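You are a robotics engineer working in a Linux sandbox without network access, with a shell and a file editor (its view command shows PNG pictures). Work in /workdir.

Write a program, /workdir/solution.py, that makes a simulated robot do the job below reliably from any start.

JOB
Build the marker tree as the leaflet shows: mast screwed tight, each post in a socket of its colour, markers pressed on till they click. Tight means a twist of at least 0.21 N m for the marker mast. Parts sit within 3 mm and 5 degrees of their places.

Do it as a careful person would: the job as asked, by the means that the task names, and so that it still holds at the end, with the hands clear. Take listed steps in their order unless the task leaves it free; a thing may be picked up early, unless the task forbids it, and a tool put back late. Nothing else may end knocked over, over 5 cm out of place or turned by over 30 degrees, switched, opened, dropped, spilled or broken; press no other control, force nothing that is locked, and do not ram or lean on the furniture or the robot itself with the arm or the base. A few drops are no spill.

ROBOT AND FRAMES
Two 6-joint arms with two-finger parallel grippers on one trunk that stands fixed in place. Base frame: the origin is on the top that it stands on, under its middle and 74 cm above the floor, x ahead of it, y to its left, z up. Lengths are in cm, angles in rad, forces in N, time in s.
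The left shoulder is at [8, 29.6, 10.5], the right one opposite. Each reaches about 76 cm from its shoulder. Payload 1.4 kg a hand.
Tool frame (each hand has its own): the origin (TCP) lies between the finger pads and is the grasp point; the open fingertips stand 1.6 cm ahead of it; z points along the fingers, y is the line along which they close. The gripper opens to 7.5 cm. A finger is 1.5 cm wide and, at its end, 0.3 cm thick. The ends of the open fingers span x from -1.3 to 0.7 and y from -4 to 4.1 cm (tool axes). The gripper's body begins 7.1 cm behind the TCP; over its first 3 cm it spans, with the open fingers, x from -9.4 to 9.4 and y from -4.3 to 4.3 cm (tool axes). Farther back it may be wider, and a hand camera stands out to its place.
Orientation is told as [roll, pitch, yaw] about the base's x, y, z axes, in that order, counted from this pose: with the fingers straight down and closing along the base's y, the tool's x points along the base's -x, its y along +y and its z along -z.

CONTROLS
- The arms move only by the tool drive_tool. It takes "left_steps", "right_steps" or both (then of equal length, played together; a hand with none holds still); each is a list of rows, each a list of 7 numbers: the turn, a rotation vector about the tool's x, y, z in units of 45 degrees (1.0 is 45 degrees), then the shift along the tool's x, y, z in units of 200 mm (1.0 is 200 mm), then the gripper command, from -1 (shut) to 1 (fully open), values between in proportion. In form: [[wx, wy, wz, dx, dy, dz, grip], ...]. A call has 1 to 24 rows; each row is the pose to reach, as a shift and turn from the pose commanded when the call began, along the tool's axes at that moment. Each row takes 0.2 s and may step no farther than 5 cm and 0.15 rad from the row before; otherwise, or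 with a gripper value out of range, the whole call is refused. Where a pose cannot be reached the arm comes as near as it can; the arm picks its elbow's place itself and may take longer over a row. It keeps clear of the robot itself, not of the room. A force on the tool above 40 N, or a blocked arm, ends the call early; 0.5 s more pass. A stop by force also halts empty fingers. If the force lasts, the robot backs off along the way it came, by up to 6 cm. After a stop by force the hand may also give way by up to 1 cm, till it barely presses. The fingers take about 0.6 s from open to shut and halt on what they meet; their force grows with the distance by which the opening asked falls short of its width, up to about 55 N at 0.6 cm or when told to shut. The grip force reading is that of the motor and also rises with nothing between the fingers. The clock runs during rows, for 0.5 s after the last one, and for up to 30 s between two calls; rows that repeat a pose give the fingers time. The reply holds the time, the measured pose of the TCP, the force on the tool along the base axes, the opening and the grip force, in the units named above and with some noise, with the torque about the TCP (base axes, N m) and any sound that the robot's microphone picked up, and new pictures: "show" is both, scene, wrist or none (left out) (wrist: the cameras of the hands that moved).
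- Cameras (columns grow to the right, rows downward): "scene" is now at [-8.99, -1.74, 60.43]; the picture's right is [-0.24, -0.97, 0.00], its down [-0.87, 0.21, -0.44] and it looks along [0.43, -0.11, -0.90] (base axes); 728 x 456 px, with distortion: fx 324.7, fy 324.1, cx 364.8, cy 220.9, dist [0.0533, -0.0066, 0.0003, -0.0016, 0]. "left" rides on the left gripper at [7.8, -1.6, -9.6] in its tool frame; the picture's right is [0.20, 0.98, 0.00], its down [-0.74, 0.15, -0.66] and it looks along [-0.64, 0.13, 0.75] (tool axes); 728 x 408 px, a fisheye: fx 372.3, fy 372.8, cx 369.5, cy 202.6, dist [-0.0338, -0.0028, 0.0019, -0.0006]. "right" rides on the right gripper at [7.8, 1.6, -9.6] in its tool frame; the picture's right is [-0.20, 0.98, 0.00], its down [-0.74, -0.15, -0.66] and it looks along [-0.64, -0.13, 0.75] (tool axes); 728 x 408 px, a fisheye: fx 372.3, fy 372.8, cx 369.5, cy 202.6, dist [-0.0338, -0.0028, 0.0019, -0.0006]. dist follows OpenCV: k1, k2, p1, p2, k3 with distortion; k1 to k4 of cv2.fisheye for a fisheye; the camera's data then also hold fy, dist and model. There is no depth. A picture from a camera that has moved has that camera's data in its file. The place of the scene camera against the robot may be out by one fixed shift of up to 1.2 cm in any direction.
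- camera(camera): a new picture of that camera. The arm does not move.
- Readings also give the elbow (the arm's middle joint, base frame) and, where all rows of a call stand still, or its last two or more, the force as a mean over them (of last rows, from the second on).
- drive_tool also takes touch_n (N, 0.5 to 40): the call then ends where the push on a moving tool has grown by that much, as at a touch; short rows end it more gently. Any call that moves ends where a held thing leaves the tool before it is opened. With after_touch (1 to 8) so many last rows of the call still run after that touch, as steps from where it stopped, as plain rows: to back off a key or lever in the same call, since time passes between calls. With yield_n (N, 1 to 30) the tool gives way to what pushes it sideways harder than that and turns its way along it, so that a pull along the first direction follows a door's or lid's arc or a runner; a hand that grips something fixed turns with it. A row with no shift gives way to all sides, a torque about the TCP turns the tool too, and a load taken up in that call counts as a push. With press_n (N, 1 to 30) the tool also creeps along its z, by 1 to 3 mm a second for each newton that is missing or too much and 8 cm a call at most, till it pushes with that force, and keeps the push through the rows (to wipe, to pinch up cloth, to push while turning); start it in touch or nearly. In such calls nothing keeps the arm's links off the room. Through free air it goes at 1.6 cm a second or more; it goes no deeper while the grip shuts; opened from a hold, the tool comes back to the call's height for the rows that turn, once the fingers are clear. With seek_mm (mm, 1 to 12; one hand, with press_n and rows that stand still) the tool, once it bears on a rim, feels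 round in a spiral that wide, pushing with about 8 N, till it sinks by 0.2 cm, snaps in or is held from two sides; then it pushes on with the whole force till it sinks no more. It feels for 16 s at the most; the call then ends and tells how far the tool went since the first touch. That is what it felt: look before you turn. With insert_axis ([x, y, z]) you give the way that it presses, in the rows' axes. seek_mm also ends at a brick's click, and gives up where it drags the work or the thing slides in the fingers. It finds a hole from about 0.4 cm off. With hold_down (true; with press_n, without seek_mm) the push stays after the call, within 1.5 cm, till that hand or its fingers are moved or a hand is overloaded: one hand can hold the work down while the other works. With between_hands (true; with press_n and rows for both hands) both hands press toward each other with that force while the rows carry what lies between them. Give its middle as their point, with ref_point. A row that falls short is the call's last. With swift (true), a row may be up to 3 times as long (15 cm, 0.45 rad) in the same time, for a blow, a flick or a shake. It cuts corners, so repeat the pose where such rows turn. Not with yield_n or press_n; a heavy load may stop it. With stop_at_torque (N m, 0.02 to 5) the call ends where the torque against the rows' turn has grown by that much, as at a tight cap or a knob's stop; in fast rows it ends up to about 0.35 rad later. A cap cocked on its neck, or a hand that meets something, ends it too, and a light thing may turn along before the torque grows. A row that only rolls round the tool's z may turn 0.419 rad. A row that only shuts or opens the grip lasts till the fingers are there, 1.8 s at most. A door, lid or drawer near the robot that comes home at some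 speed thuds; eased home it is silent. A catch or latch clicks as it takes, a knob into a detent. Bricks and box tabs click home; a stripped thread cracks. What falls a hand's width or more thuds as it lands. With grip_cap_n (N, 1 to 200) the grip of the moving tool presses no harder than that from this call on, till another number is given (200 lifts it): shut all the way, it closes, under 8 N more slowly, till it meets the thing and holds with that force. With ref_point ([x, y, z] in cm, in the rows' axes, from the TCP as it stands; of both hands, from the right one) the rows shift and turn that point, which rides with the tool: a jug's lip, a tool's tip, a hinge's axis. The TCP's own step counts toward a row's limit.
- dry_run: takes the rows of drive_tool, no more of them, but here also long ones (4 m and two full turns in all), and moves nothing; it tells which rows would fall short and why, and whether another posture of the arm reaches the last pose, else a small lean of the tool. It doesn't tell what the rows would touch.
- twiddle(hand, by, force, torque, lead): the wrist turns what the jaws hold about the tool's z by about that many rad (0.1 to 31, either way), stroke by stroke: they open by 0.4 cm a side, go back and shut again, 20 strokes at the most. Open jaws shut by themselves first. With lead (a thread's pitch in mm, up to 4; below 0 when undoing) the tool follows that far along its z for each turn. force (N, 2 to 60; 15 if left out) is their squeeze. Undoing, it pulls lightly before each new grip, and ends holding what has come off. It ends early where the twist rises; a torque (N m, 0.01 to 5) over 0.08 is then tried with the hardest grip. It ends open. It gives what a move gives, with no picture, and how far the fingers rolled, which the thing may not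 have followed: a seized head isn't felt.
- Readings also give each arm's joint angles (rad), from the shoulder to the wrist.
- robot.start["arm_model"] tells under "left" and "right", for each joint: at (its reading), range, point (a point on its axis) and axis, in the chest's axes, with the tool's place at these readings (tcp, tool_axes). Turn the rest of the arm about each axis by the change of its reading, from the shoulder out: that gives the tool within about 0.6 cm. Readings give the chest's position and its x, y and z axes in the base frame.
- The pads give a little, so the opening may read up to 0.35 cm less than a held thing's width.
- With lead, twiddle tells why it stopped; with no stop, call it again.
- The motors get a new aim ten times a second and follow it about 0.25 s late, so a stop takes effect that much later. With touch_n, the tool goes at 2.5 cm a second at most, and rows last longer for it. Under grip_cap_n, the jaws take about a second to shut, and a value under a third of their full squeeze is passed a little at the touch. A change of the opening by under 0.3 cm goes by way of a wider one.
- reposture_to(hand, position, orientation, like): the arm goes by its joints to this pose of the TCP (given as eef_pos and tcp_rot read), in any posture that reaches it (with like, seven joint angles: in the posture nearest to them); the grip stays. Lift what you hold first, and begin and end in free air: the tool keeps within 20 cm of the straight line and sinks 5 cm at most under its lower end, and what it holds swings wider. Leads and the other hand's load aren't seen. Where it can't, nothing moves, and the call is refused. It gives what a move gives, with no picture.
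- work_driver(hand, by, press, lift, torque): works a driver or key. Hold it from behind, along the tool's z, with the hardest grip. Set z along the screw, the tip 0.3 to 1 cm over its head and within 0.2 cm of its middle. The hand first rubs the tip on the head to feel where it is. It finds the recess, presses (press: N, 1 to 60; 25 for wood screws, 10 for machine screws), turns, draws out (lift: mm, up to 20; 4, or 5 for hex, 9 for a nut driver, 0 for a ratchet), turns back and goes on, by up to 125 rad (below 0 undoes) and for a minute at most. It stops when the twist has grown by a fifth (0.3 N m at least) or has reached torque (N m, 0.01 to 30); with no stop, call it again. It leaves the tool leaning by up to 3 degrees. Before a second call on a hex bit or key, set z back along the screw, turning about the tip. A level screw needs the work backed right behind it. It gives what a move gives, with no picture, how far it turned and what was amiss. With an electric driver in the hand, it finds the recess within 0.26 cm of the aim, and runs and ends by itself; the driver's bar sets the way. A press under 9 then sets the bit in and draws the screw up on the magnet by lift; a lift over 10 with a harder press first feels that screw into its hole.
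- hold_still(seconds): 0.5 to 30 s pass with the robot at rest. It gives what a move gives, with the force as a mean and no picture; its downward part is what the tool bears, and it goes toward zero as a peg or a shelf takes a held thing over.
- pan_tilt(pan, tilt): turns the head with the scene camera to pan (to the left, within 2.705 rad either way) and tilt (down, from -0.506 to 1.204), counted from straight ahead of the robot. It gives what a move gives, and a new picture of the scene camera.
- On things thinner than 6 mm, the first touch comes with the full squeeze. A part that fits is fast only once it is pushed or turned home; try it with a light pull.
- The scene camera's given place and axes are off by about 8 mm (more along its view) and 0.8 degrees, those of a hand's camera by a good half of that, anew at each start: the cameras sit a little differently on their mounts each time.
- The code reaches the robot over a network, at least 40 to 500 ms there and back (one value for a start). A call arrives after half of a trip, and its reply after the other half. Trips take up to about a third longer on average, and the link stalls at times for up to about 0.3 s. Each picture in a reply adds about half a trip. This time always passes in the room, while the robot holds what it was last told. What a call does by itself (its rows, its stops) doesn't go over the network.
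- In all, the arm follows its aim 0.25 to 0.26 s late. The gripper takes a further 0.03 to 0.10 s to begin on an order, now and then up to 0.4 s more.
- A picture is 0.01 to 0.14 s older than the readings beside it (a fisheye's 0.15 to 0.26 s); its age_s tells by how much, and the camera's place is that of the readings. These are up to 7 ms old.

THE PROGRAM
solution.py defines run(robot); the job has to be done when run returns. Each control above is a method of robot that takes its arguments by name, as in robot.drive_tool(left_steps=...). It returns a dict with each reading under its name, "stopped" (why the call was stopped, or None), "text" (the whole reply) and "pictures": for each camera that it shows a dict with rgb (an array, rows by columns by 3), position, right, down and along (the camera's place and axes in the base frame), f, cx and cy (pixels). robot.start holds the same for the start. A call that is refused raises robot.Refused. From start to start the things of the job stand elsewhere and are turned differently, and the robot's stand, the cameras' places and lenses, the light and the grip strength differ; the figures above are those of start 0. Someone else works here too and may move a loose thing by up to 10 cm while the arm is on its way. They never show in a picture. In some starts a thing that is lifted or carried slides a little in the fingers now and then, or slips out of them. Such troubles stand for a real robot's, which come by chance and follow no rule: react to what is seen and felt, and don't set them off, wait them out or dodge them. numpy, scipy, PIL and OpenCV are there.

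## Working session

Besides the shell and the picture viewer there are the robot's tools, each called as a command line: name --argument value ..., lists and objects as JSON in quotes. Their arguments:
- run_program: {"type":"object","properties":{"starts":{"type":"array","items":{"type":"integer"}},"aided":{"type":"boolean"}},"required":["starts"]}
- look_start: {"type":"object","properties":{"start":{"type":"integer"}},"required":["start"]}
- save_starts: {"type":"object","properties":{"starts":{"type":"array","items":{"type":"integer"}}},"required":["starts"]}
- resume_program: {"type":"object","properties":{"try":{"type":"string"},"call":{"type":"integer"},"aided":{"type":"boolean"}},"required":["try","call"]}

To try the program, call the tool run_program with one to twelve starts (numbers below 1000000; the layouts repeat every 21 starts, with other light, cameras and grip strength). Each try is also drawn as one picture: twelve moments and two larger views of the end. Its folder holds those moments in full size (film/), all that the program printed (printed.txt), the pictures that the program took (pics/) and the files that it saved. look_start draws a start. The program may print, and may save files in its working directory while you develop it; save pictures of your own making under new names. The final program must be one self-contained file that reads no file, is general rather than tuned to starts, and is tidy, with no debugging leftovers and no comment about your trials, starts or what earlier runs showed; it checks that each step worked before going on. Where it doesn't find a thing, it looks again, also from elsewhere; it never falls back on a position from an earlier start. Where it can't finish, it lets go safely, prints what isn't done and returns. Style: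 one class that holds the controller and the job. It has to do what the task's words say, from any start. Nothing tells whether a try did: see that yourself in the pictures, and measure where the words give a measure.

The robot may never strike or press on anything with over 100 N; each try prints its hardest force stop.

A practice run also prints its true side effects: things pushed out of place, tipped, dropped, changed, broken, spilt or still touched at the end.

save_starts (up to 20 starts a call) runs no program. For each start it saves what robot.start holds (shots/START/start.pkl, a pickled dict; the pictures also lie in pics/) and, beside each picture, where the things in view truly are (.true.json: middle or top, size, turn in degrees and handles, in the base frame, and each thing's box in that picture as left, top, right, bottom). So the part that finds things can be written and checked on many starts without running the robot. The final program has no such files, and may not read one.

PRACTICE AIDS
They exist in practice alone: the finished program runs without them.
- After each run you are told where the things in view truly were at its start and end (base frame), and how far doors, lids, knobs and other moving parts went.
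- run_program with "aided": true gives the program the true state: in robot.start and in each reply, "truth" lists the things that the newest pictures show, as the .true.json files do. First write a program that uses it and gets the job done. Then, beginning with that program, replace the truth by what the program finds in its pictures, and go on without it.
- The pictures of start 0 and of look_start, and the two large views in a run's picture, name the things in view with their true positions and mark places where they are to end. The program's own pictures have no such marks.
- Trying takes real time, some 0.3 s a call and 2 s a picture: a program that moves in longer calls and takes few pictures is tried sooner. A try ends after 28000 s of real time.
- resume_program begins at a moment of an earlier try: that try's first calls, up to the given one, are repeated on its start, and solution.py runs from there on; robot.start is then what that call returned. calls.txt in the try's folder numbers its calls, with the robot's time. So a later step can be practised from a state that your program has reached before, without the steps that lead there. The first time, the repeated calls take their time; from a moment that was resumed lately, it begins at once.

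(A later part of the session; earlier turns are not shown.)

```bash
cd /workdir/dev; cat src/30_core.py
```

```text
class TreeBuilder:
    """The controller and the job."""

    def __init__(self, robot):
        self.robot = robot
        self.random = np.random.default_rng(0)
        self.cov = np.zeros((0, 0))
        self.bodies = []
        self.sounds = ""
        self.barred, self.decoys = [], []
        self.floor = 0.0
        self.wall = None
        self.snug = False
        self.cells = grid(np.arange(-40, 100, 2), np.arange(-90, 91, 2), 0)
        self.on_table = np.zeros(len(self.cells), bool)
        self.unseen = np.ones(len(self.cells))
        self.stand = self.add_body("column", COLUMN, spread=[0.6, 0.6, 0.6, 0, 0, 0])
        self.head = self.add_body("head", parent=self.stand)
        self.cameras = {"scene": self.add_body("scene", parent=self.head, spread=[0.6, 0.6, 1.0] + [0.015] * 3)}
        self.hands = [self.add_hand("left", -1), self.add_hand("right", 1)]
        self.feet = [hand.foot for hand in self.hands]
        self.base, self.rack, self.leaflet, self.block, self.spider, self.collar, self.mast, self.large = (
            self.add_part(kind) for kind in
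            ("base", "rack", "leaflet", "block", "spider", "collar", "mast", "large marker"))
        self.posts = [self.add_part(colour + " post") for colour in COLOURS]
        self.small = [self.add_part("small marker") for _ in COLOURS]
        self.markers = [self.large, *self.small]
        self.parts = [self.spider, self.collar, self.mast, *self.posts, *self.small, self.large]
        self.aim = self.hands[0], self.hands[0].q
        self.read(robot.start)

    # ------------------------------------------------------------ the estimate

    def add_body(self, name, form=None, parent=None, pose=np.eye(4), spread=np.zeros(6)):
        """A frame in the filter, with a pose in its parent and an error in its own axes."""
        first = len(self.cov)
        self.cov = block_diag(self.cov, np.diag(np.square(spread)))
        body = Record(number=len(self.bodies), name=name, shape=form, parent=parent, pose=pose, errors=None,
                      slot=slice(first, len(self.cov)), known=True)
        self.bodies.append(body)
        return body

    def add_part(self, kind):
        part = self.add_body(kind, SHAPES[kind])
        part.known, part.fallen, part.foot = False, False, np.zeros(len(MARKER_RESTS))
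        return part

    def add_hand(self, name, side):
        start, home = self.robot.start, frame((6, -30 * side, 0))
        origin = self.add_body("origin", pose=home, spread=[1, 1, 0.4, 0.015, 0.015, 0])
        spread = np.r_[0.02, 0.015, 0.015, 0.045, 0.04, 0.04, [0.005] * 4, self.passing_error()]
        hand = self.add_body(name, parent=origin, spread=spread)
        hand.foot = self.add_body("foot", FOOT, pose=home, spread=[0.15, 0.15, 0.1, 0.004, 0.004, 0.004])
        hand.side, hand.home, hand.held, hand.opening = side, home, None, 7.5
        hand.trim, hand.synced = np.zeros(6), False
        hand.errors, hand.slack = np.r_[np.zeros(6), SAG, np.zeros(6)], np.zeros(6)
        hand.q = hand.command = solve_arm(side, self.read_tool(start, name))
        hand.fingers = self.add_body("fingers", parent=hand)
        mount = inverse(self.read_tool(start, name)) @ self.given_pose(start["pictures"][name])
        hand.camera = self.cameras[name] = self.add_body(name, None, hand, mount, [0.45] * 3 + [0.008] * 3)
        return hand

    @staticmethod
    def passing_error():
        """Joint errors that change from one posture to the next."""
        return np.array([0.0012, 0.0007, 0.0007, 0.0012, 0.0012, 0.0012])

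    @staticmethod
    def read_tool(reply, name):
        turn = Rotation.from_euler("xyz", reply[name + "_tcp_rot"]).as_rotvec()
        return frame(reply[name + "_eef_pos"], turn) @ DOWN

    @staticmethod
    def given_pose(picture):
        axes = np.array([picture["right"], picture["down"], picture["along"]]).T
        return frame(picture["position"], Rotation.from_matrix(axes).as_rotvec())

    def true_joints(self, hand, q):
        return q + error_terms(q) @ hand.errors + hand.slack

    def arm_shift(self, hand):
        return hand.parent.pose @ inverse(hand.home)

    def tool_at(self, hand, q):
        """Where the tool truly is at these joint readings."""
        return self.arm_shift(hand) @ links(hand.side, self.true_joints(hand, q))[-1]

    def joints_for(self, hand, tool):
        """The joint readings at which the tool truly has this pose."""
        q = solve_arm(hand.side, inverse(self.arm_shift(hand)) @ tool)
        return 2 * q - self.true_joints(hand, q - hand.errors[:6]) - hand.errors[:6]

    def world(self, body):
        return np.eye(4) if body is None else self.world(body.parent) @ body.pose

    def middle(self, body):
        return apply(self.world(body), body.shape.centre)[0]

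    def motion(self, body):
        """How the body moves, as a twist about the origin, with each number in the filter."""
        if body is None:
            return np.zeros((6, len(self.cov)))
        motion = self.motion(body.parent)
        if body.errors is None:
            motion[:, body.slot] = adjoint(self.world(body))
        else:
            twists = joint_twists(body.side, self.true_joints(body, body.q))
            motion[:, body.slot] = adjoint(self.arm_shift(body)) @ twists @ error_terms(body.q)
        return motion

    def relative(self, reference, body):
        """The body's pose in the reference, and how it moves in its own axes with the filter's numbers."""
        pose = self.world(body)
        motion = adjoint(inverse(pose)) @ (self.motion(body) - self.motion(reference))
        return inverse(self.world(reference)) @ pose, motion

    def update_hand(self, hand):
        hand.pose = inverse(hand.home) @ links(hand.side, self.true_joints(hand, hand.q))[-1]

    def nudge(self, step):
        """Moves the whole estimate by a step in the filter's numbers."""
        rigid = [body for body in self.bodies if body.errors is None]
        steps = np.array([step[body.slot] for body in rigid])
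        for body, change in zip(rigid, frame(steps[:, :3], steps[:, 3:])):
            body.pose = body.pose @ change
        for hand in self.hands:
            hand.errors = hand.errors + step[hand.slot]
            self.update_hand(hand)

    def snapshot(self):
        return self.cov.copy(), [(b.parent, b.pose, b.errors, b.known) for b in self.bodies]

    def restore(self, snapshot):
        self.cov = snapshot[0].copy()
        for body, state in zip(self.bodies, snapshot[1]):
            body.parent, body.pose, body.errors, body.known = state

    def loosen(self, body, spread, axes=None):
        """Adds doubt to a body's pose, given in the axes of a world pose or else in its own."""
        carry = np.eye(6) if axes is None else adjoint(inverse(self.world(body)) @ axes)
        self.cov[body.slot, body.slot] += carry @ np.diag(np.square(spread)) @ carry.T

    def put(self, body, parent, pose, spread, axes=None):
        """Replaces all that was known of a body's pose."""
        body.parent, body.pose, body.known = parent, pose, True
        self.cov[body.slot] = self.cov[:, body.slot] = 0
        self.loosen(body, spread, axes)

    def attach(self, body, parent):
        """Lets a body ride on another parent from now on."""
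        body.pose, motion = self.relative(parent, body)
        body.parent = parent
        self.cov[body.slot] = motion @ self.cov
        self.cov[:, body.slot] = self.cov @ motion.T

    def impose(self, body, reference, spread, pose=None, axes=None):
        """Tells the filter that a body has this pose in a reference, or else the one it seems to have.
        The spread is in the axes of a world pose or else in its own; an infinite one leaves that axis open."""
        now, motion = self.relative(reference, body)
        told = np.isfinite(spread)
        carry = (np.eye(6) if axes is None else adjoint(inverse(axes) @ self.world(body)))[told]
        motion, miss = carry @ motion, carry @ twist(inverse(now) @ (now if pose is None else pose))
        gain = self.cov @ motion.T @ inverse(motion @ self.cov @ motion.T + np.diag(np.square(spread)[told]))
        self.nudge(gain @ miss)
        self.cov -= gain @ motion @ self.cov
        self.cov = (self.cov + self.cov.T) / 2

    # ------------------------------------------------------------ talking to the robot

    def call(self, control, **arguments):
        reply = getattr(self.robot, control)(**arguments)
        if "left_eef_pos" in reply:
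            self.read(reply)
        return reply

    def read(self, reply):
        self.sounds += reply.get("text", "").lower()
        for hand in self.hands:
            q = solve_arm(hand.side, self.read_tool(reply, hand.name))
            hand.slack = np.clip(hand.slack - (q - hand.q), -BACKLASH, BACKLASH)
            travel = abs(q - hand.q).max()
            kept = np.exp(-travel / 0.5) * (0.85 if travel > 0.002 else 1)
            passing = slice(hand.slot.stop - 6, hand.slot.stop)
            self.cov[passing] *= kept
            self.cov[:, passing] *= kept
            self.cov[passing, passing] += (1 - kept ** 2) * np.diag(self.passing_error() ** 2)
            hand.errors = hand.errors * np.r_[np.ones(10), np.full(6, kept)]
            hand.q, hand.width = q, reply[hand.name + "_gripper_width"]
            hand.force = np.array(reply[hand.name + "_force"])
            hand.torque = np.array(reply[hand.name + "_torque"])
            hand.fingers.shape = finger_shape(max(hand.width, 0))
            self.update_hand(hand)

    def view_of(self, name, picture):
        if name == "scene":
            self.head.pose = self.given_pose(picture)
        image = balanced(picture["rgb"])
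        even = image * np.clip(110 / cv2.GaussianBlur(image.mean(2) + 1, (0, 0), 10), 0.8, 2.5)[..., None]
        smooth = cv2.GaussianBlur(even, (0, 0), 1.5)
        slopes = np.dstack([cv2.Sobel(smooth, cv2.CV_32F, 1, 0), cv2.Sobel(smooth, cv2.CV_32F, 0, 1)]) / 8
        camera = self.cameras[name]
        camera.lens = Record(focal=np.array([picture["f"], picture["fy"]]), size=np.array(image.shape[1::-1]),
                             centre=np.array([picture["cx"], picture["cy"]]), dist=np.array(picture["dist"], float),
                             fisheye=picture["model"] == "fisheye")
        return Record(camera=camera, lens=camera.lens, image=image, even=even, slopes=slopes, hues=hues(image), scores={})

    def picture(self, name):
        return self.view_of(name, self.call("camera", camera=name)["pictures"][name])

    # ------------------------------------------------------------ fitting outlines

    def arm_beads(self, hand, q, width, true=True):
        """World beads (x, y, z, radius) of the links, the hand and the fingers at joint readings:
        where they truly are, or else where the robot's controller takes them to be."""
        poses = self.arm_shift(hand) @ links(hand.side, self.true_joints(hand, q)) if true else links(hand.side, q)
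        groups = [(poses[link], beads) for link, beads in LINK_BEADS.items()]
        groups += [(poses[-1], hand_beads(hand.side, width)), (poses[-1], finger_beads(width))]
        return [self.moved_beads(pose, beads) for pose, beads in groups]

    @staticmethod
    def moved_beads(pose, beads):
        centres = apply(pose, beads[:, :3])
        return np.concatenate([centres, np.broadcast_to(beads[:, 3:], centres.shape[:-1] + (1,))], -1)

    def cast(self, camera, rays):
        """Depth, material and body number of what rays in the camera's axes should meet; else the table."""
        pose = self.world(camera)
        eye, rays = pose[:3, 3], rays @ pose[:3, :3].T
        depth, material, owner = np.full(len(rays), np.inf), np.zeros(len(rays), int), np.full(len(rays), -1)
        for hand in self.hands:
            groups = self.arm_beads(hand, hand.q, hand.width)[:3 if hand.camera is camera else 5]
            beads = np.vstack(groups)
            along = rays @ (beads[:, :3] - eye).T
            hit = (along > 0) & (norm(beads[:, :3] - eye) ** 2 - along ** 2 < beads[:, 3] ** 2)
            depth = np.minimum(depth, np.where(hit, along - beads[:, 3], np.inf).min(1))
        material[np.isfinite(depth)] = MATERIAL_INDEX["robot"]
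        for body in self.bodies:
            if body.shape is None or not body.known:
                continue
            back = inverse(self.world(body))
            start = apply(back, eye)[0]
            sight, turned = body.shape.centre - start, rays @ back[:3, :3].T
            near = np.flatnonzero(sight @ sight - (turned @ sight) ** 2 < body.shape.radius ** 2)
            for solid in body.shape.solids if len(near) else ():
                reach = first_hit(solid, start, turned[near])
                closer = reach < depth[near]
                hit = near[closer]
                depth[hit], material[hit], owner[hit] = reach[closer], MATERIAL_INDEX[solid.material], body.number
        return depth, material, owner

    def edges(self, view, body):
        """The pieces of a body's outline that the picture should show clearly, or None if too few."""
        pose, motion = self.relative(view.camera, body)
        lens, centre = view.lens, apply(pose, body.shape.centre)[0]
        if centre[2] < -body.shape.radius:
            return None
        eye, step = inverse(pose)[:3, 3], 4 * norm(centre) / lens.focal[0]
        local, pieces = np.hstack([outline(solid, eye, step) for solid in body.shape.solids])
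        points, pieces = apply(pose, local), pieces @ pose[:3, :3].T
        across = np.cross(unit(points), unit(pieces))
        keep = in_picture(lens, points) & (norm(across) > 0.2)
        if keep.sum() < 10:
            return None
        local, points, pieces, across = local[keep], points[keep], pieces[keep], unit(across[keep])
        aside = np.array([-1.5, -0.15, 0.15, 1.5])[:, None, None] * across / lens.focal[0]
        depth, material, owner = (a.reshape(4, -1) for a in self.cast(view.camera, unit(unit(points) + aside).reshape(-1, 3)))
        if body.parent in self.hands:
            for free, held in IN_HAND.items():
                material[(owner == body.number) & (material == MATERIAL_INDEX[free])] = MATERIAL_INDEX[held]
        contrasts = CONTRAST[material[0], material[3]]
        keep = ((material[0] == material[1]) & (material[2] == material[3]) & contrasts.any(1)
                & (depth[1:3].min(0) > norm(points) - 0.4) & (owner[1:3] == body.number).any(0))
        if keep.sum() < 10:
            return None
        local, points, pieces, across = local[keep], points[keep], pieces[keep], across[keep]
        pixels = project(lens, points)
        flow = np.stack([project(lens, points + 1e-3 * axis) - pixels for axis in pose[:3, :3].T], -1) / 1e-3
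        along = project(lens, points + pieces) - pixels
        normals = unit(along[:, ::-1] * [-1, 1])
        normals *= np.sign(np.sum((project(lens, points + 0.01 * across) - pixels) * normals, 1))[:, None]
        mine = owner[:, keep] == body.number
        return Record(pixels=pixels, normals=normals, contrasts=contrasts[keep], motion=motion, range=norm(centre),
                      share=np.minimum(norm(along) / 4, 1), outward=mine[1].astype(float) - mine[2],
                      sight=unit(body.shape.centre - eye), flow=np.concatenate([flow, np.cross(local[:, None], flow)], -1))

    def rough_fit(self, view, edges, modes):
        """Tries many poses within the doubt; gives the best one as weights of the modes."""
        some = self.random.permutation(len(edges.pixels))[:100]
        flow = edges.flow[some] @ edges.motion @ modes
        across = np.einsum("na,nak->nk", edges.normals[some], flow)
        variances, axes = np.linalg.eigh(across.T @ across / len(some))
        wide = variances > 0.6 ** 2
        if not wide.any():
            return np.zeros(modes.shape[1])
        count = int(min(3 * np.prod(1 + 1.5 * np.sqrt(variances[wide])), 40000))
        trials = unit(self.random.normal(size=(count, wide.sum())))
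        trials = 3.5 * trials * self.random.random((count, 1)) ** (1 / wide.sum()) @ axes[:, wide].T
        expected = (edges.normals[some, :, None] * edges.contrasts[some, None]).reshape(-1, 6).astype(np.float32)

        def merit(weights):
            pixels = edges.pixels[some] + (weights @ flow.reshape(-1, flow.shape[-1]).T).reshape(len(weights), -1, 2)
            rise = np.einsum("tnc,nc->tn", pixel_values(view.slopes, pixels), expected)
            return np.clip(rise, -4, 8).mean(1) - 0.04 * norm(weights) ** 2

        for jitter in (2.0, 1.0, 0.0):
            merits = np.concatenate([merit(part) for part in np.array_split(trials, 1 + len(trials) // 3000)])
            best = trials[np.argsort(-merits)[:10]]
            noise = self.random.normal(size=(20, *best.shape[:1], wide.sum())) * np.minimum(jitter / np.sqrt(variances[wide]), 0.5)
            trials = np.vstack([best, *(best + noise @ axes[:, wide].T)])
        return best[0]

    def fit(self, view, body, least=0.55):
        """Fits a body to the picture. Gives the share of its outline that was found, or None if it is
        out of view. The estimate changes only if that share is high enough."""
        edges = self.edges(view, body)
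        if edges is None:
            return None
        before = self.snapshot()
        variances, axes = np.linalg.eigh(edges.motion @ self.cov @ edges.motion.T)
        real = variances > 1e-10
        modes = self.cov @ edges.motion.T @ axes[:, real] / np.sqrt(variances[real])
        count = modes.shape[1]
        weights = np.r_[self.rough_fit(view, edges, modes), np.zeros(8)]
        self.nudge(modes @ weights[:count])
        for reach in (4, 2):
            edges = self.edges(view, body)
            if edges is None:
                self.restore(before)
                return None
            offsets, strength = nearest_edges(view.even, edges.pixels, edges.normals, edges.contrasts, reach)
            slope = np.einsum("na,nak->nk", edges.normals, edges.flow)
            model_error = np.r_[np.full(3, 0.01 + 0.0005 * edges.range), np.full(3, 0.002)]
            depth_error = edges.sight * 0.4 * (body.parent in self.hands and body in self.parts)
            rows = np.c_[slope @ edges.motion @ modes, slope * model_error, slope[:, :3] @ depth_error, 0.3 * edges.outward]
            start = weights[:count].copy()
            target = offsets + rows[:, :count] @ start
            for scale in reach * np.array([0.8, 0.5, 0.35, 0.3, 0.3]):
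                trust = edges.share * strength / (1 + ((target - rows @ weights) / scale) ** 2) ** 2 / 0.8 ** 2
                information = rows.T @ (rows * trust[:, None]) + np.eye(count + 8)
                weights = np.linalg.solve(information, rows.T @ (trust * target))
            self.nudge(modes @ (weights[:count] - start))
        score = np.average((abs(target - rows @ weights) < 1) & (strength > 0), weights=edges.share)
        view.scores[body.number] = score
        if score < least or norm(weights[:count]) > 5.5:
            self.restore(before)
            return min(score, least - 0.01)
        self.cov -= modes @ (np.eye(count) - inverse(information)[:count, :count]) @ modes.T
        self.cov = (self.cov + self.cov.T) / 2
        return score
```

```bash
cd /workdir/dev; cat src/40_find.py
```

```text
    # ------------------------------------------------------------ finding things

    def see(self, view):
        """Fits all known things to a picture; if none fits, once more with less trust in the arm."""
        hand = view.camera.parent
        if hand in self.hands:
            self.fit(view, hand.fingers, 0.7)
        self.fit_things(view)
        scores = [score for number, score in view.scores.items() if self.bodies[number].parent is not hand]
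        if hand in self.hands and scores and max(scores) < 0.5:
            passing = slice(hand.slot.stop - 6, hand.slot.stop)
            self.cov[passing, passing] += np.diag((3 * self.passing_error()) ** 2)
            self.fit_things(view)
        return view

    def fit_things(self, view):
        for body in (self.base, self.rack, *self.feet, self.spider, self.mast, self.collar, *self.posts, *self.markers):
            if body.known:
                least = 0.45 if norm(self.relative(view.camera, body)[0][:3, 3]) < 16 else 0.6
                self.fit(view, body, least)
                if body in self.markers and body.parent is None and self.shown(view, body, least):
                    self.note_foot(view, body)

    def shown(self, view, body, least=0.6):
        return view.scores.get(body.number, 0) >= least

    def note_foot(self, view, marker):
        """Adds up the evidence for each way that a marker's black foot may point, and follows the best.
        Black doesn't count where the ball's own shade may cause it, so only a lifted marker proves upright."""
        globe, foot = marker.shape.solids
        camera, centre = self.world(view.camera), apply(self.world(marker), globe.centre)[0]
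        eye, across = camera[:3, 3] - centre, np.linspace(-1.5, 1.5, 25) * globe.radius
        rays = unit(apply(swing(UP, unit(eye)), grid(across, across, 0)) - eye)
        seen, lifted = rays @ camera[:3, :3], marker.parent is not None
        _, material, owner = self.cast(view.camera, seen)
        clear = in_picture(view.lens, seen, 1) & ((material == 0) | np.isin(owner, [marker.number, self.rack.number]))
        clear = cv2.erode(clear.reshape(25, 25).astype(np.uint8), np.ones((3, 3))).ravel() > 0
        if clear.sum() < 150:
            return
        behind = first_hit(globe, eye + globe.centre, rays)
        beneath = norm((eye - rays * (globe.radius + eye[2]) / rays[:, 2:])[:, :2]) < 1.3 * globe.radius * (not lifted)
        shade = np.where(np.isfinite(behind), lifted | (eye[2] + rays[:, 2] * behind < 0.45 * globe.radius), beneath)
        brightness = pixel_values(view.image, project(view.lens, seen)).mean(1)
        dark = np.clip((0.5 - brightness / np.percentile(brightness[clear], 70)) / 0.15, -1, 1.0 * ~shade) * clear
        areas = [first_hit(foot, eye @ rest[:3, :3] + globe.centre, rays @ rest[:3, :3]) < behind for rest in MARKER_RESTS]
        areas[0] &= lifted
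        marker.foot = marker.foot + np.array(areas) @ dark * min(1, 25 / norm(eye)) ** 2
        best = MARKER_RESTS[np.argmax(marker.foot + 8 * (np.arange(len(MARKER_RESTS)) == 0))]
        if best[:3, 2] @ self.world(marker)[:3, 2] < 0.95:
            pose = frame(centre) @ best @ frame(-globe.centre)
            if lifted:
                marker.pose = inverse(self.world(marker.parent)) @ pose
            else:
                self.try_pose(view, marker, self.rest_of(marker, pose))

    def table_outline(self):
        return cv2.convexHull(self.cells[self.on_table, :2].astype(np.float32))[:, 0]

    def inside_table(self, points):
        """How far points lie inside the part of the table that has been seen."""
        corners = self.table_outline()
        inward = unit(np.roll(corners, -1, 0) - corners)[:, ::-1] * [-1, 1]
        return np.min(points[..., :2] @ inward.T - np.sum(corners * inward, 1), -1)

    def note_table(self, view):
        """Notes which cells show table and which have now been looked at."""
        points = apply(inverse(self.world(view.camera)), self.cells)
        chosen = np.flatnonzero(in_picture(view.lens, points) & (norm(points) < 3 * self.world(view.camera)[2, 3]))
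        points = points[chosen]
        clear = self.cast(view.camera, unit(points))[0] > norm(points) - 3
        plain = cv2.erode(view.hues["table"].astype(np.uint8), np.ones((5, 5)))
        _, labels, stats, _ = cv2.connectedComponentsWithStats(plain)
        wide = (stats[:, cv2.CC_STAT_AREA] > 3000)[labels] & (plain > 0)
        self.on_table[chosen[clear & pixel_values(wide, project(view.lens, points))]] = True
        self.unseen[chosen[clear]] *= 1 - self.chance(norm(points[clear]))

    @staticmethod
    def chance(distances):
        """How likely a small thing is to be noticed from so far."""
        return np.clip(1.05 - distances / 200, 0, 0.9)

    def ground(self, points):
        """Height of what a thing at these places stands on."""
        height = np.zeros(points.shape[:-1])
        for board in (self.rack, self.block):
            if board.known:
                local = apply(inverse(self.world(board)), points * [1, 1, 0] + 0.3 * UP)
                height[distance(board.shape.solids[0], local).reshape(height.shape) < 0] = 0.585
        return height

    def taken_pixels(self, view):
        """Where the picture shows the robot or a thing that is accounted for."""
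        width, height = view.lens.size
        pixels = grid(np.arange(1, height, 3), np.arange(1, width, 3), 0)[:, 1::-1]
        _, material, owner = self.cast(view.camera, unproject(view.lens, pixels))
        doubtful = [part.number for part in self.parts if part.known and view.scores.get(part.number, 1) < 0.4]
        taken = (material > 0) & ~np.isin(owner, [self.rack.number, self.block.number, *doubtful])
        taken = taken.astype(np.uint8) + np.isin(owner, [foot.number for foot in self.feet])
        taken = cv2.resize(taken.reshape(len(range(1, height, 3)), -1), (width, height), interpolation=cv2.INTER_NEAREST)
        return (taken == 1) | (taken == 2) & view.hues["black"]

    def likeness(self, view, taken, name, poses):
        """How well the hues of the picture agree with a thing at each pose."""
        seen, shares = inverse(self.world(view.camera)) @ poses, []
        for hue, points in PROBES[name].items():
            points = apply(seen, points)
            pixels = project(view.lens, points)
            hidden = pixel_values(taken, pixels) | ~in_picture(view.lens, points, 1)
            shares.append(np.where(hidden, 0.5, pixel_values(view.hues[hue], pixels)).mean(1))
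        return np.prod(np.array(shares) + 0.02, 0) ** (1 / len(shares))

    def guesses(self, view, body):
        """Poses at which the hues suggest a thing, best first."""
        taken, camera = self.taken_pixels(view), self.world(view.camera)
        hue, anchors = next(iter(PROBES[body.name].items()))
        pixels = np.argwhere(view.hues[hue] & ~taken)[:, ::-1]
        if len(pixels) < 3:
            return []
        rays = unproject(view.lens, pixels) @ camera[:3, :3].T
        rays = rays[rays[:, 2] < -0.3]
        rays = rays[self.inside_table(camera[:3, 3] - rays * camera[2, 3] / rays[:, 2:]) > -15]
        if len(rays) < 3:
            return []
        count = min(150 * len(rays), 15000)
        rests = [np.eye(4), LYING.get(body.name, np.eye(4)) if body.fallen else np.eye(4)]
        poses = spin(self.random.uniform(-np.pi, np.pi, count)) @ self.random.choice(rests, count)
        rays, anchors = self.random.choice(rays, count), apply(poses, self.random.choice(anchors, count)[:, None])[:, 0]
        places = camera[:3, 3] - anchors + rays * (anchors[:, 2:] - camera[2, 3]) / rays[:, 2:]
        if body in self.parts:
            places += rays * self.ground(places + anchors)[:, None] / rays[:, 2:]
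        poses = frame(places) @ poses
        scores = self.likeness(view, taken, body.name, poses) * (self.inside_table(places) > -3)
        found, size = [], body.shape.radius
        while len(found) < 8 and scores.max() > 0.5:
            best = poses[scores.argmax()]
            scores[norm(poses[:, :2, 3] - best[:2, 3]) < min(1.3 * size, 4)] = 0
            for step in (0.2, 0.1, 0.05, 0.03):
                jitter = self.random.normal(size=(200, 3)) * step * [size / 2, size / 2, 1]
                jitter[0] = 0
                trials = frame(best[:3, 3] + jitter * [1, 1, 0], jitter * UP) @ frame(-best[:3, 3]) @ best
                merits = self.likeness(view, taken, body.name, trials)
                good = trials[merits > merits.max() - 0.02]
                best = good[norm(good[:, :3] - good[:, :3].mean(0)).sum(1).argmin()]
            found.append((merits.max(), best))
        return [pose for merit, pose in sorted(found, key=lambda pair: -pair[0]) if merit > 0.68]

    def lay(self, body, pose, doubt, turn_doubt):
        """Assumes that a thing rests at about this pose."""
        lying = tilt(pose) > 0.5
        turning = lying or body not in self.parts or body is self.spider
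        slant = (0.12 if body in self.markers else 0.04) if lying else 0.003 if body in self.parts else 0
        middle = apply(pose, body.shape.centre)[0] if lying else pose[:3, 3]
        by_board = body in self.parts and self.ground(middle + ring(1.5, 0)).any()
        spread = [doubt, doubt, 0.25 if by_board else 0.1 if lying else 0.015, slant, slant, turn_doubt * turning]
        self.put(body, None, pose, spread, frame(middle))

    def try_pose(self, view, body, pose):
        """Fits a thing from a guess that was made in this picture."""
        self.lay(body, pose, 6, 0.5)
        sight = pose[:3, 3] - self.world(view.camera)[:3, 3]
        doubt = 0.003 * norm(sight) + 0.04 * body.shape.radius
        self.impose(body, view.camera, [doubt, doubt] + [np.inf] * 4, axes=frame(pose[:3, 3]) @ swing(UP, unit(sight)))
        self.impose(body, view.camera, [np.inf] * 5 + [0.12 if body in self.markers else 0.06], axes=frame(pose[:3, 3]))
        return self.fit(view, body, 0.4 if body is self.leaflet else 0.6) or 0

    def find(self, view, body):
        """Looks for a thing anywhere in a picture."""
        before, best = self.snapshot(), (0, None)
        for pose in self.guesses(view, body):
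            score = self.try_pose(view, body, pose)
            if score >= (0.4 if body is self.leaflet else 0.6) and score > best[0] + 0.05 and self.plausible(view, body):
                best = score, self.snapshot()
            self.restore(before)
        view.scores[body.number] = best[0]
        if best[1] is None:
            return False
        self.restore(best[1])
        if body in self.markers:
            self.note_foot(view, body)
        if body is self.rack:
            for post, cup in zip(self.posts, CUPS):
                self.put(post, self.rack, frame((*cup, 0.7)), [0.03, 0.03, 0.02, 0.015, 0.015, 0])
        return True

    def plausible(self, view, body):
        """Rules out things that are found in another one or where a closer look has found nothing twice,
        and tells apart the pale round things, whose outlines are much alike from afar."""
        centre = self.middle(body)
        for other in self.parts:
            if other.known and other is not body and other.name == body.name and self.shown(view, other):
                if norm(self.middle(other) - centre) < 1.2:
                    return False
        if sum(norm(decoy - centre) < 2.5 for decoy in self.decoys) > 1:
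            return False
        if body is self.block:
            return self.rack.known and norm(centre - self.middle(self.rack)) > 20
        if body not in (self.collar, *self.markers):
            along = apply(self.relative(view.camera, body)[0], body.shape.beads[:, :3])
            return tilt(body.pose) < 0.5 or np.mean(self.cast(view.camera, unit(along))[2] == body.number) > 0.7
        seen = self.relative(view.camera, body)[0]
        sight = apply(seen, body.shape.solids[0].centre)[0]
        face = seen @ lift(0.87) if body is self.collar else frame(sight) @ swing(UP, unit(sight))
        probes = [apply(seen, points) for points in PROBES[body.name].values()]
        probes += [apply(face, ring(radius, 0)) for radius in (0.15, 0.32 * HANDLING[body.name].width)]
        pale, ground, middle, rim = (np.median(pixel_values(view.image, project(view.lens, points)).sum(1)) for points in probes)
        if body is self.collar:
            return middle < 0.95 * rim and pale > 1.3 * ground
        return middle > 0.95 * rim and pale > 0.95 * ground and self.shown(view, body, 0.7)
```

```bash
cd /workdir/dev; cat src/50_move.py src/60_survey.py
```

```text
    # ------------------------------------------------------------ keeping clear

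    def own_gaps(self, hand, q, width):
        """How far the beads from the forearm out are from where the controller refuses to go."""
        shoulder, upper, *outer = self.arm_beads(hand, q, width, true=False)
        group = np.repeat(np.arange(len(outer)), [beads.shape[1] for beads in outer])
        beads, inner = np.concatenate(outer, 1), np.concatenate([shoulder, upper], 1)
        points, radii = beads[..., :3], beads[..., 3] + np.array([-0.8, 0, 0.4, 0.5])[group]
        gaps = np.min([distance(solid, points) for solid in SHUNNED], 0)
        between = norm(points[:, group > 1, None] - inner[:, None, :, :3]) - inner[:, None, :, 3]
        gaps[:, group > 1] = np.minimum(gaps[:, group > 1], between.min(2) + 0.3)
        return gaps - radii

    def other(self, hand):
        return self.hands[hand is self.hands[0]]

    def obstacles(self):
        return [body for body in self.bodies if body.shape is not None and body.known and body.parent not in self.hands]

    def gaps(self, hand, q, width, touch=(), load=None, alone=False):
        """Free distance of each bead of the arm and of its load, at each posture. The fingers may touch
        some things. An arm that is alone counts on the other one being folded away."""
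        groups = self.arm_beads(hand, q, width)[1:]
        if load is not None:
            groups.append(self.moved_beads(self.tool_at(hand, q) @ load.pose, load.shape.beads))
        group = np.repeat(np.arange(len(groups)), [g.shape[1] for g in groups])
        beads = np.concatenate(groups, 1)
        points, radii = beads[..., :3], beads[..., 3] + np.array([0.5, 0.5, 0.4, 0.2, 0, 0])[group]
        gaps = points[..., 2] - radii - np.where(group > 0, self.floor, 0) + 0.15 * (group == 4)
        if self.wall is not None:
            gaps = np.minimum(gaps, self.wall.offset - points @ self.wall.normal - radii)
        other, outer = self.other(hand), (group > 0) & (group < 5)
        gaps[:, outer] = np.minimum(gaps[:, outer], self.own_gaps(hand, q, width))
        gaps, points, radii = gaps.ravel(), points.reshape(-1, 3), radii.ravel()
        group = np.tile(group, len(q))
        theirs = self.arm_beads(other, self.folded(other, 0) if alone else other.q, other.width)
        theirs = np.vstack(theirs[:2] if alone else theirs[:5])
        gaps = np.minimum(gaps, (cdist(points, theirs[:, :3]) - theirs[:, 3]).min(1) - radii - 1)
        things = self.obstacles()
        poses = [self.world(body) for body in things]
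        ranges = cdist([apply(pose, body.shape.centre)[0] for body, pose in zip(things, poses)], points) - radii
        for body, pose, away in zip(things, poses, ranges):
            near = away < body.shape.radius + 4
            if body in touch:
                near &= group != 4
            elif body is hand.foot:
                near &= group > 1
            near = np.flatnonzero(near)
            if len(near):
                local = apply(inverse(pose), points[near])
                nearest = np.min([distance(solid, local) for solid in body.shape.solids], 0)
                gaps[near] = np.minimum(gaps[near], nearest - radii[near] - 1.5 * (body is self.leaflet))
        return gaps.reshape(len(q), -1)

    def rate(self, hand, tools, width, touch=()):
        """Cost of having the tool pass through each row of poses; infinite where it can't."""
        q = self.joints_for(hand, tools.reshape(-1, *tools.shape[-3:]))
        room = joint_room(q).min(1)
        cost = np.full(len(q), np.inf)
        usable = np.flatnonzero(room > 0.03)
        for rows in np.array_split(usable, 1 + len(usable) // 200) if len(usable) else ():
            gaps = self.gaps(hand, q[rows].reshape(-1, 6), width, touch, alone=True).reshape(len(rows), -1)
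            crowding = np.sort(np.exp(-np.maximum(gaps, 0) / 0.5), 1)[:, -20:].sum(1) / 5
            crowding += 60 * np.maximum(0.15 - gaps.min(1), 0)
            heading, *_, bend, roll = q[rows, 0].T
            twisting = 0.15 * roll ** 2 + 0.45 * (bend - np.pi / 2) ** 2 + 4 * np.maximum(heading - 1.8, 0)
            failed = sum(4 * np.exp(-self.span(q[rows, 0], posture) ** 2 / 150) for arm, posture in self.barred if arm is hand)
            cost[rows] = np.where(gaps.min(1) > -0.3, crowding + twisting + failed + 3 * np.exp(-room[rows] / 0.08), np.inf)
        return cost.reshape(tools.shape[:-3])

    def route(self, hand, goal):
        """Postures through which straight joint moves lead freely to a goal, or None. Trees of short
        moves grow from both ends till they meet. The way has to get clearer as it leaves its ends."""
        ends = np.array([hand.q, goal])
        tools = self.tool_at(hand, ends)
        tight = self.gaps(hand, ends, hand.width, load=hand.held).min(1)

        def free(first, last, steps):
            if len(first) == 0:
                return np.zeros(0, bool)
            q = np.linspace(last, first, steps, endpoint=False, axis=1).reshape(-1, 6)
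            away = cdist(self.tool_at(hand, q)[:, :3, 3], tools[:, :3, 3])
            margin = np.minimum((tight - 0.1 + widening * away).min(1), 2.0)
            good = self.gaps(hand, q, hand.width, load=hand.held).min(1) > margin
            return (good & (joint_room(q) > min(0.03, joint_room(ends).min() - 0.01))).reshape(-1, steps).all(1)

        def shortened(way):
            for far in range(len(way) - 1, 0, -1):
                if free(way[:1], way[far:far + 1], 3 + int(self.span(way[0], way[far]))):
                    rest = shortened(way[far:]) if far < len(way) - 1 else []
                    return None if rest is None else [way[far]] + rest
            return None

        exits = np.vstack([[tools @ lift(-away), lift(away) @ tools] for away in (3, 6, 10)]).reshape(-1, 4, 4)
        nodes, trails, fresh = ends, [[0], [1]], np.arange(2)
        for widening in np.geomspace(0.22, 0.03, 60):
            trees = np.array([trail[0] for trail in trails])
            apart = self.span(nodes[fresh, None], nodes) + 1e4 * (trees[fresh, None] == trees)
            order = np.argsort(apart.min(1))[:30]
            firsts, lasts = fresh[order], apart.argmin(1)[order]
            joined = free(nodes[firsts], nodes[lasts], 12)
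            for first, last in list(zip(firsts[joined], lasts[joined]))[:4]:
                out, back = sorted([trails[first], trails[last]])
                postures = shortened(nodes[out + back[::-1]])
                if postures is not None:
                    return postures
            aims = np.vstack([self.joints_for(hand, exits)[:12 * (len(nodes) == 2)], self.wander(hand, ends, nodes)])
            aims = aims[joint_room(aims) > 0.03]
            apart = self.span(aims[:, None], nodes) + 1e4 * (trees != self.random.integers(2, size=(len(aims), 1)))
            roots = apart.argmin(1)
            aims = nodes[roots] + (aims - nodes[roots]) * np.minimum(15 / apart.min(1, keepdims=True), 1)
            for steps in (1, 12):
                good = free(nodes[roots], aims, steps)
                roots, aims = roots[good], aims[good]
            fresh = len(nodes) + np.arange(len(aims))
            trails += [trails[root] + [node] for root, node in zip(roots, fresh)]
            nodes = np.vstack([nodes, aims])
        return None

    def wander(self, hand, ends, nodes, count=50):
        """Random postures: near known ones, between two ends, and with the arm drawn in on the way."""
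        between = ends[0] + self.random.uniform(-0.3, 1.3, (count, 1)) * (ends[1] - ends[0])
        drawn_in = between * [1, 0, 0, 0, 0, 1] + [0, -0.7, 2, 1.2, np.pi / 2, 0]
        scatter = self.random.normal(size=(3 * count, 6)) * self.random.uniform(0.1, 0.7, (3 * count, 1))
        return np.vstack([self.random.choice(nodes, count), between, drawn_in]) + scatter * [0.5, 1, 1, 1, 0.7, 1.3]

    @staticmethod
    def span(first, last):
        """Roughly how far the hand's parts move between two postures."""
        return norm((last - first) * [45, 45, 35, 24, 17, 12])

    # ------------------------------------------------------------ moving

    def play(self, hand, postures, **options):
        """Commands a posture for each row. Gives False if a torque that was asked for stops the arm,
        and raises RuntimeError if anything else does."""
        for first in range(0, len(postures), 24):
            rows = np.asarray(postures[first:first + 24])
            steps = twist(inverse(links(hand.side, hand.command)[-1]) @ links(hand.side, rows)[-1])
            grip = np.full((len(rows), 1), np.clip(hand.opening / 3.75 - 1, -1, 1))
            steps = np.hstack([steps[:, 3:] / (np.pi / 4), steps[:, :3] / 20, grip])
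            try:
                reply = self.call("drive_tool", **{hand.name + "_steps": steps.tolist()}, **options)
            except self.robot.Refused as refusal:
                raise RuntimeError(f"a move was refused: {refusal}") from refusal
            hand.command = rows[-1]
            if reply["stopped"] or "out of reach" in reply["text"]:
                hand.command, hand.synced = hand.q, False
                if options and "torque" in str(reply["stopped"]):
                    return False
                raise RuntimeError(f"the {hand.name} arm stopped short: {reply['stopped'] or 'out of reach'}")
        return True

    def sync(self, hand):
        """Makes the commanded pose known again if it isn't, by commanding the pose that the arm has."""
        if hand.synced:
            return
        tool = links(hand.side, hand.q)[-1]
        orientation = Rotation.from_matrix((tool @ DOWN)[:3, :3]).as_euler("xyz")
        hand.command, hand.trim = hand.q, np.zeros(6)
        try:
            self.call("reposture_to", hand=hand.name, position=tool[:3, 3].tolist(), orientation=orientation.tolist())
            hand.synced = True
        except self.robot.Refused:
            hand.synced = False

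    def paced(self, hand, first, last, speed):
        """Rows for a straight joint move that starts and ends gently."""
        tools = links(hand.side, np.linspace(first, last, 21))[-1]
        steps = twist(inverse(tools[:-1]) @ tools[1:])
        rows = 20 * np.pi / 2 * max(norm(steps[:, :3]).max() / speed, norm(steps[:, 3:]).max() / 0.135)
        return first + ease(int(rows) + 2)[:, None] * (last - first)

    def travel(self, hand, goal):
        """Takes the arm to a posture by a free way."""
        self.aim = hand, goal
        self.sync(hand)
        postures = self.route(hand, goal)
        if postures is None:
            raise RuntimeError(f"no free way for the {hand.name} arm")
        stops = [hand.command] + postures
        hand.trim = np.zeros(6)
        self.play(hand, np.vstack([self.paced(hand, a, b, 4.2) for a, b in zip(stops, stops[1:])] + [goal]))

    def pushing(self, hand, q, force):
        """What to add to a posture's command so that the soft joints push the tool with a force."""
        point = links(hand.side, q)[-1][:3, 3]
        return joint_twists(hand.side, q).T @ np.r_[force, np.cross(point, force)] / STIFFNESS

    def slide(self, hand, tool, speed=0.8, push=0.0, shake=0.0):
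        """Moves the tool on a straight line, ending with a push downward or with a fading shake
        that frees the joints from their friction."""
        self.sync(hand)
        start = self.world(hand)
        way = twist(inverse(start) @ tool)
        shares = ease(int(max(norm(way[:3]) / speed, norm(way[3:]) / 0.08, abs(push) / 3)) + 2)[:, None]
        q = self.joints_for(hand, start @ frame(shares * way[:3], shares * way[3:]))
        if joint_room(q).min() < -0.03:
            raise RuntimeError(f"the {hand.name} arm can't reach there")
        extra = hand.trim + self.pushing(hand, q[-1], -push * UP)
        rows = q + (1 - shares) * (hand.command - hand.q) + shares * extra
        waves = np.array([1, 1, -1, -1] * 3) * np.linspace(1, 0, 12) if shake else np.zeros(1)
        rows = np.vstack([rows, rows[-1] + shake * np.outer(waves, [0.7, 1, -1, 1, 1, 1])])
        self.play(hand, np.clip(rows, JOINT_LOW + 0.005, JOINT_HIGH - 0.005))

    def settle(self, hand, tool, within, point=np.zeros(3)):
        """Brings the tool to a pose in free air until a point that rides with it is within some distance."""
        for attempt in range(4):
            self.slide(hand, tool, shake=0.008)
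            if norm((apply(self.world(hand), point) - apply(tool, point))[0] * [1, 1, 0.4]) < within:
                break
            hand.trim = hand.trim + np.clip(self.joints_for(hand, tool) - hand.q, -0.02, 0.02) / (attempt + 2)

    def set_opening(self, hand, opening):
        if opening != hand.opening:
            self.sync(hand)
            hand.opening = opening
            self.play(hand, [hand.command] * 2)

    # ------------------------------------------------------------ looking around

    def look(self, hand):
        return self.see(self.picture(hand.name))

    def missing(self):
        order = [self.rack, self.base, self.spider, self.leaflet, self.block, self.mast, self.collar, *self.markers]
        return [body for body in order + [post for post in self.posts if post.fallen] if not body.known]

    def look_over(self, view):
        """Takes in a picture of the table at large."""
        self.see(view)
        self.note_table(view)
        for body in self.missing():
            if not any(other.name == body.name and not other.known for other in self.bodies[:body.number]):
                if self.find(view, body) and body in (self.rack, self.block):
                    for part in self.parts:
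                        if part.known and part.parent is None and self.ground(self.middle(part)) > self.world(part)[2, 3] + 0.3:
                            self.try_pose(view, part, self.rest_of(part, part.pose))
        if self.rack.known:
            normal = self.world(self.rack)[:3, 1]
            self.wall = Record(normal=normal, offset=np.max(self.cells[self.on_table] @ normal) - 1)
        return view

    def pan(self, pan, tilt_down):
        return self.view_of("scene", self.call("pan_tilt", pan=pan, tilt=tilt_down)["pictures"]["scene"])

    def folded(self, hand, heading):
        """A posture with the hand drawn in, above all that stands on the table."""
        tool = frame((6, -30 * hand.side, 0), (0, 0, heading)) @ frame((24, 0, 20), (0, -0.25, 0)) @ DOWN
        return solve_arm(hand.side, tool)

    def park(self, hand, shunned=None):
        """Folds the arm and turns it away from the middle and from some beads, as far as there is room."""
        postures = np.array([self.folded(hand, -hand.side * heading) for heading in np.arange(1.2, -1.5, -0.2)])
        merit = np.minimum(self.gaps(hand, postures, 7.5, load=hand.held, alone=True).min(1), 2.5) * 10
        if shunned is not None:
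            beads = np.concatenate(self.arm_beads(hand, postures, 7.5)[2:5], 1)
            apart = norm(beads[:, :, None, :3] - shunned[:, :3]) - beads[..., 3:] - shunned[:, 3]
            merit += np.minimum(apart.min((1, 2)), 6)
        goal = postures[np.argmax(merit)]
        if self.span(hand.q, goal) > 3:
            self.travel(hand, goal)

    def go(self, hand, goal):
        """Takes one arm to a posture, with the other one out of its way."""
        self.park(self.other(hand), np.vstack(self.arm_beads(hand, goal, hand.width)))
        self.travel(hand, goal)

    def viewpoints(self, hand, count=500):
        """Random postures that are well clear of everything, and the camera's pose at each."""
        draw = self.random.uniform
        heading, reach = draw(-2.2, 2.6, count) * hand.side, draw(16, 52, count)
        places = np.c_[6 + reach * np.cos(heading), reach * np.sin(heading) - 30 * hand.side, draw(14, 24, count)]
        tools = frame(places) @ spin(heading) @ frame(turn=draw([-0.5, -0.7, 0], [0.5, 0.2, 0], (count, 3)))
        q = self.joints_for(hand, tools @ spin(draw(-1.9, 1.9, count)) @ DOWN)
        q = q[joint_room(q) > 0.06]
        beads = np.concatenate(self.arm_beads(hand, q, 7.5)[3:5], 1)
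        home = norm(beads[..., :2] - hand.home[:2, 3]) < 32
        q = q[((self.inside_table(beads) > 2) | home).all(1) & (self.gaps(hand, q, 7.5).min(1) > 2.5)]
        return q, self.tool_at(hand, q) @ hand.camera.pose

    def best_view(self, hands, points, weights, tried):
        """The hand and posture from which the most weight of points should be seen."""
        best = 0, None, None
        for hand in hands:
            q, cameras = self.viewpoints(hand)
            if len(q) == 0:
                continue
            seen = apply(inverse(cameras), points)
            pixels = project(hand.camera.lens, seen)
            visible = in_picture(hand.camera.lens, seen, 25) & (pixels[..., 1] < 160 + 0.5 * abs(pixels[..., 0] - 365))
            visible &= norm(seen) < 2.5 * cameras[:, None, 2, 3]
            for index, eye in enumerate(cameras[:, :3, 3]):
                for body in (self.stand, *self.feet):
                    back = inverse(self.world(body))
                    start, ends = apply(back, eye)[0], apply(back, points)
                    for solid in body.shape.solids:
                        visible[index] &= first_hit(solid, start, unit(ends - start)) > norm(ends - start) - 1
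            merits = (visible * self.chance(norm(seen))) @ weights
            for other, posture in tried:
                if other is hand:
                    merits *= 1 - 0.9 * np.exp(-norm((q - posture) * [0.7, 1, 1, 1.5, 1.5, 0.7]) ** 2)
            if merits.max() > best[0]:
                best = merits.max(), hand, q[merits.argmax()]
        return best[1:]

    def take_best_view(self, hands, points, weights, tried):
        hand, posture = self.best_view(hands, points, weights, tried)
        if hand is None:
            return None
        tried.append((hand, posture))
        try:
            self.travel(hand, posture)
        except RuntimeError:
            return None
        return self.picture(hand.name)

    def wake(self):
        """Takes in the first pictures and lifts both hands."""
        for name, picture in self.robot.start["pictures"].items():
            view = self.view_of(name, picture)
            if name != "scene":
                self.see(view)
        for hand in self.hands:
            with suppress(RuntimeError):
                self.sync(hand)
                self.play(hand, self.paced(hand, hand.command, self.folded(hand, hand.side * hand.q[0]), 3.5))

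    def survey(self):
        """Finds everything on the table, and learns the errors of both arms from what their cameras see."""
        for pan in (0.0, 0.6, -0.6):
            self.look_over(self.pan(pan, 1.1))
        self.floor, tried = 11, []
        for hand in self.hands:
            self.park(self.other(hand))
            marks = np.vstack([apply(self.world(body), body.shape.beads[::3, :3])
                               for body in (self.base, self.rack, self.spider) if body.known] or [self.cells[::20]])
            for _ in range(4):
                view = self.take_best_view([hand], marks, np.ones(len(marks)), tried)
                if view is not None:
                    self.look_over(view)
        self.search([body for body in self.missing() if body is not self.block])

    def search(self, wanted):
        """Looks till the wanted things are known: with the scene camera, and from wherever most is yet to be seen."""
        tried = []
        for attempt in range(60):
            self.floor = 0 if self.mast.known and self.rack.known else 11
            if all(body.known for body in wanted):
                return
            if attempt % 12 == 8:
                self.decoys, self.unseen = [], np.sqrt(self.unseen + 0.01)
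                for body in wanted:
                    body.fallen = True
            near = cdist(self.cells, [hand.home[:3, 3] for hand in self.hands]).min(1)
            chosen = np.flatnonzero((self.inside_table(self.cells) > -4) & (near < 70))
            places = self.cells[self.random.choice(chosen, 600, p=self.unseen[chosen] / self.unseen[chosen].sum())]
            if attempt % 4 == 0:
                for hand in self.hands:
                    self.park(hand)
                bearing = np.median(np.arctan2(places[:, 1], places[:, 0] + 25))
                self.look_over(self.pan(bearing + self.random.uniform(-0.3, 0.3), 1.1))
                continue
            view = self.take_best_view(self.hands, places, np.ones(len(places)), tried)
            if view is not None:
                self.look_over(view)
        raise LookupError("not found: " + ", ".join(body.name for body in wanted if not body.known))

    def lose(self, part):
        """Gives up a part's place; it is then looked for near that place first."""
        place = self.world(part)[:3, 3]
        self.unseen = 0.003 + np.exp(-(norm((self.cells - place)[:, :2]) / 14) ** 2)
        self.put(part, None, frame(place), np.zeros(6))
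        part.known, part.fallen, part.foot = False, True, np.zeros(len(MARKER_RESTS))
```

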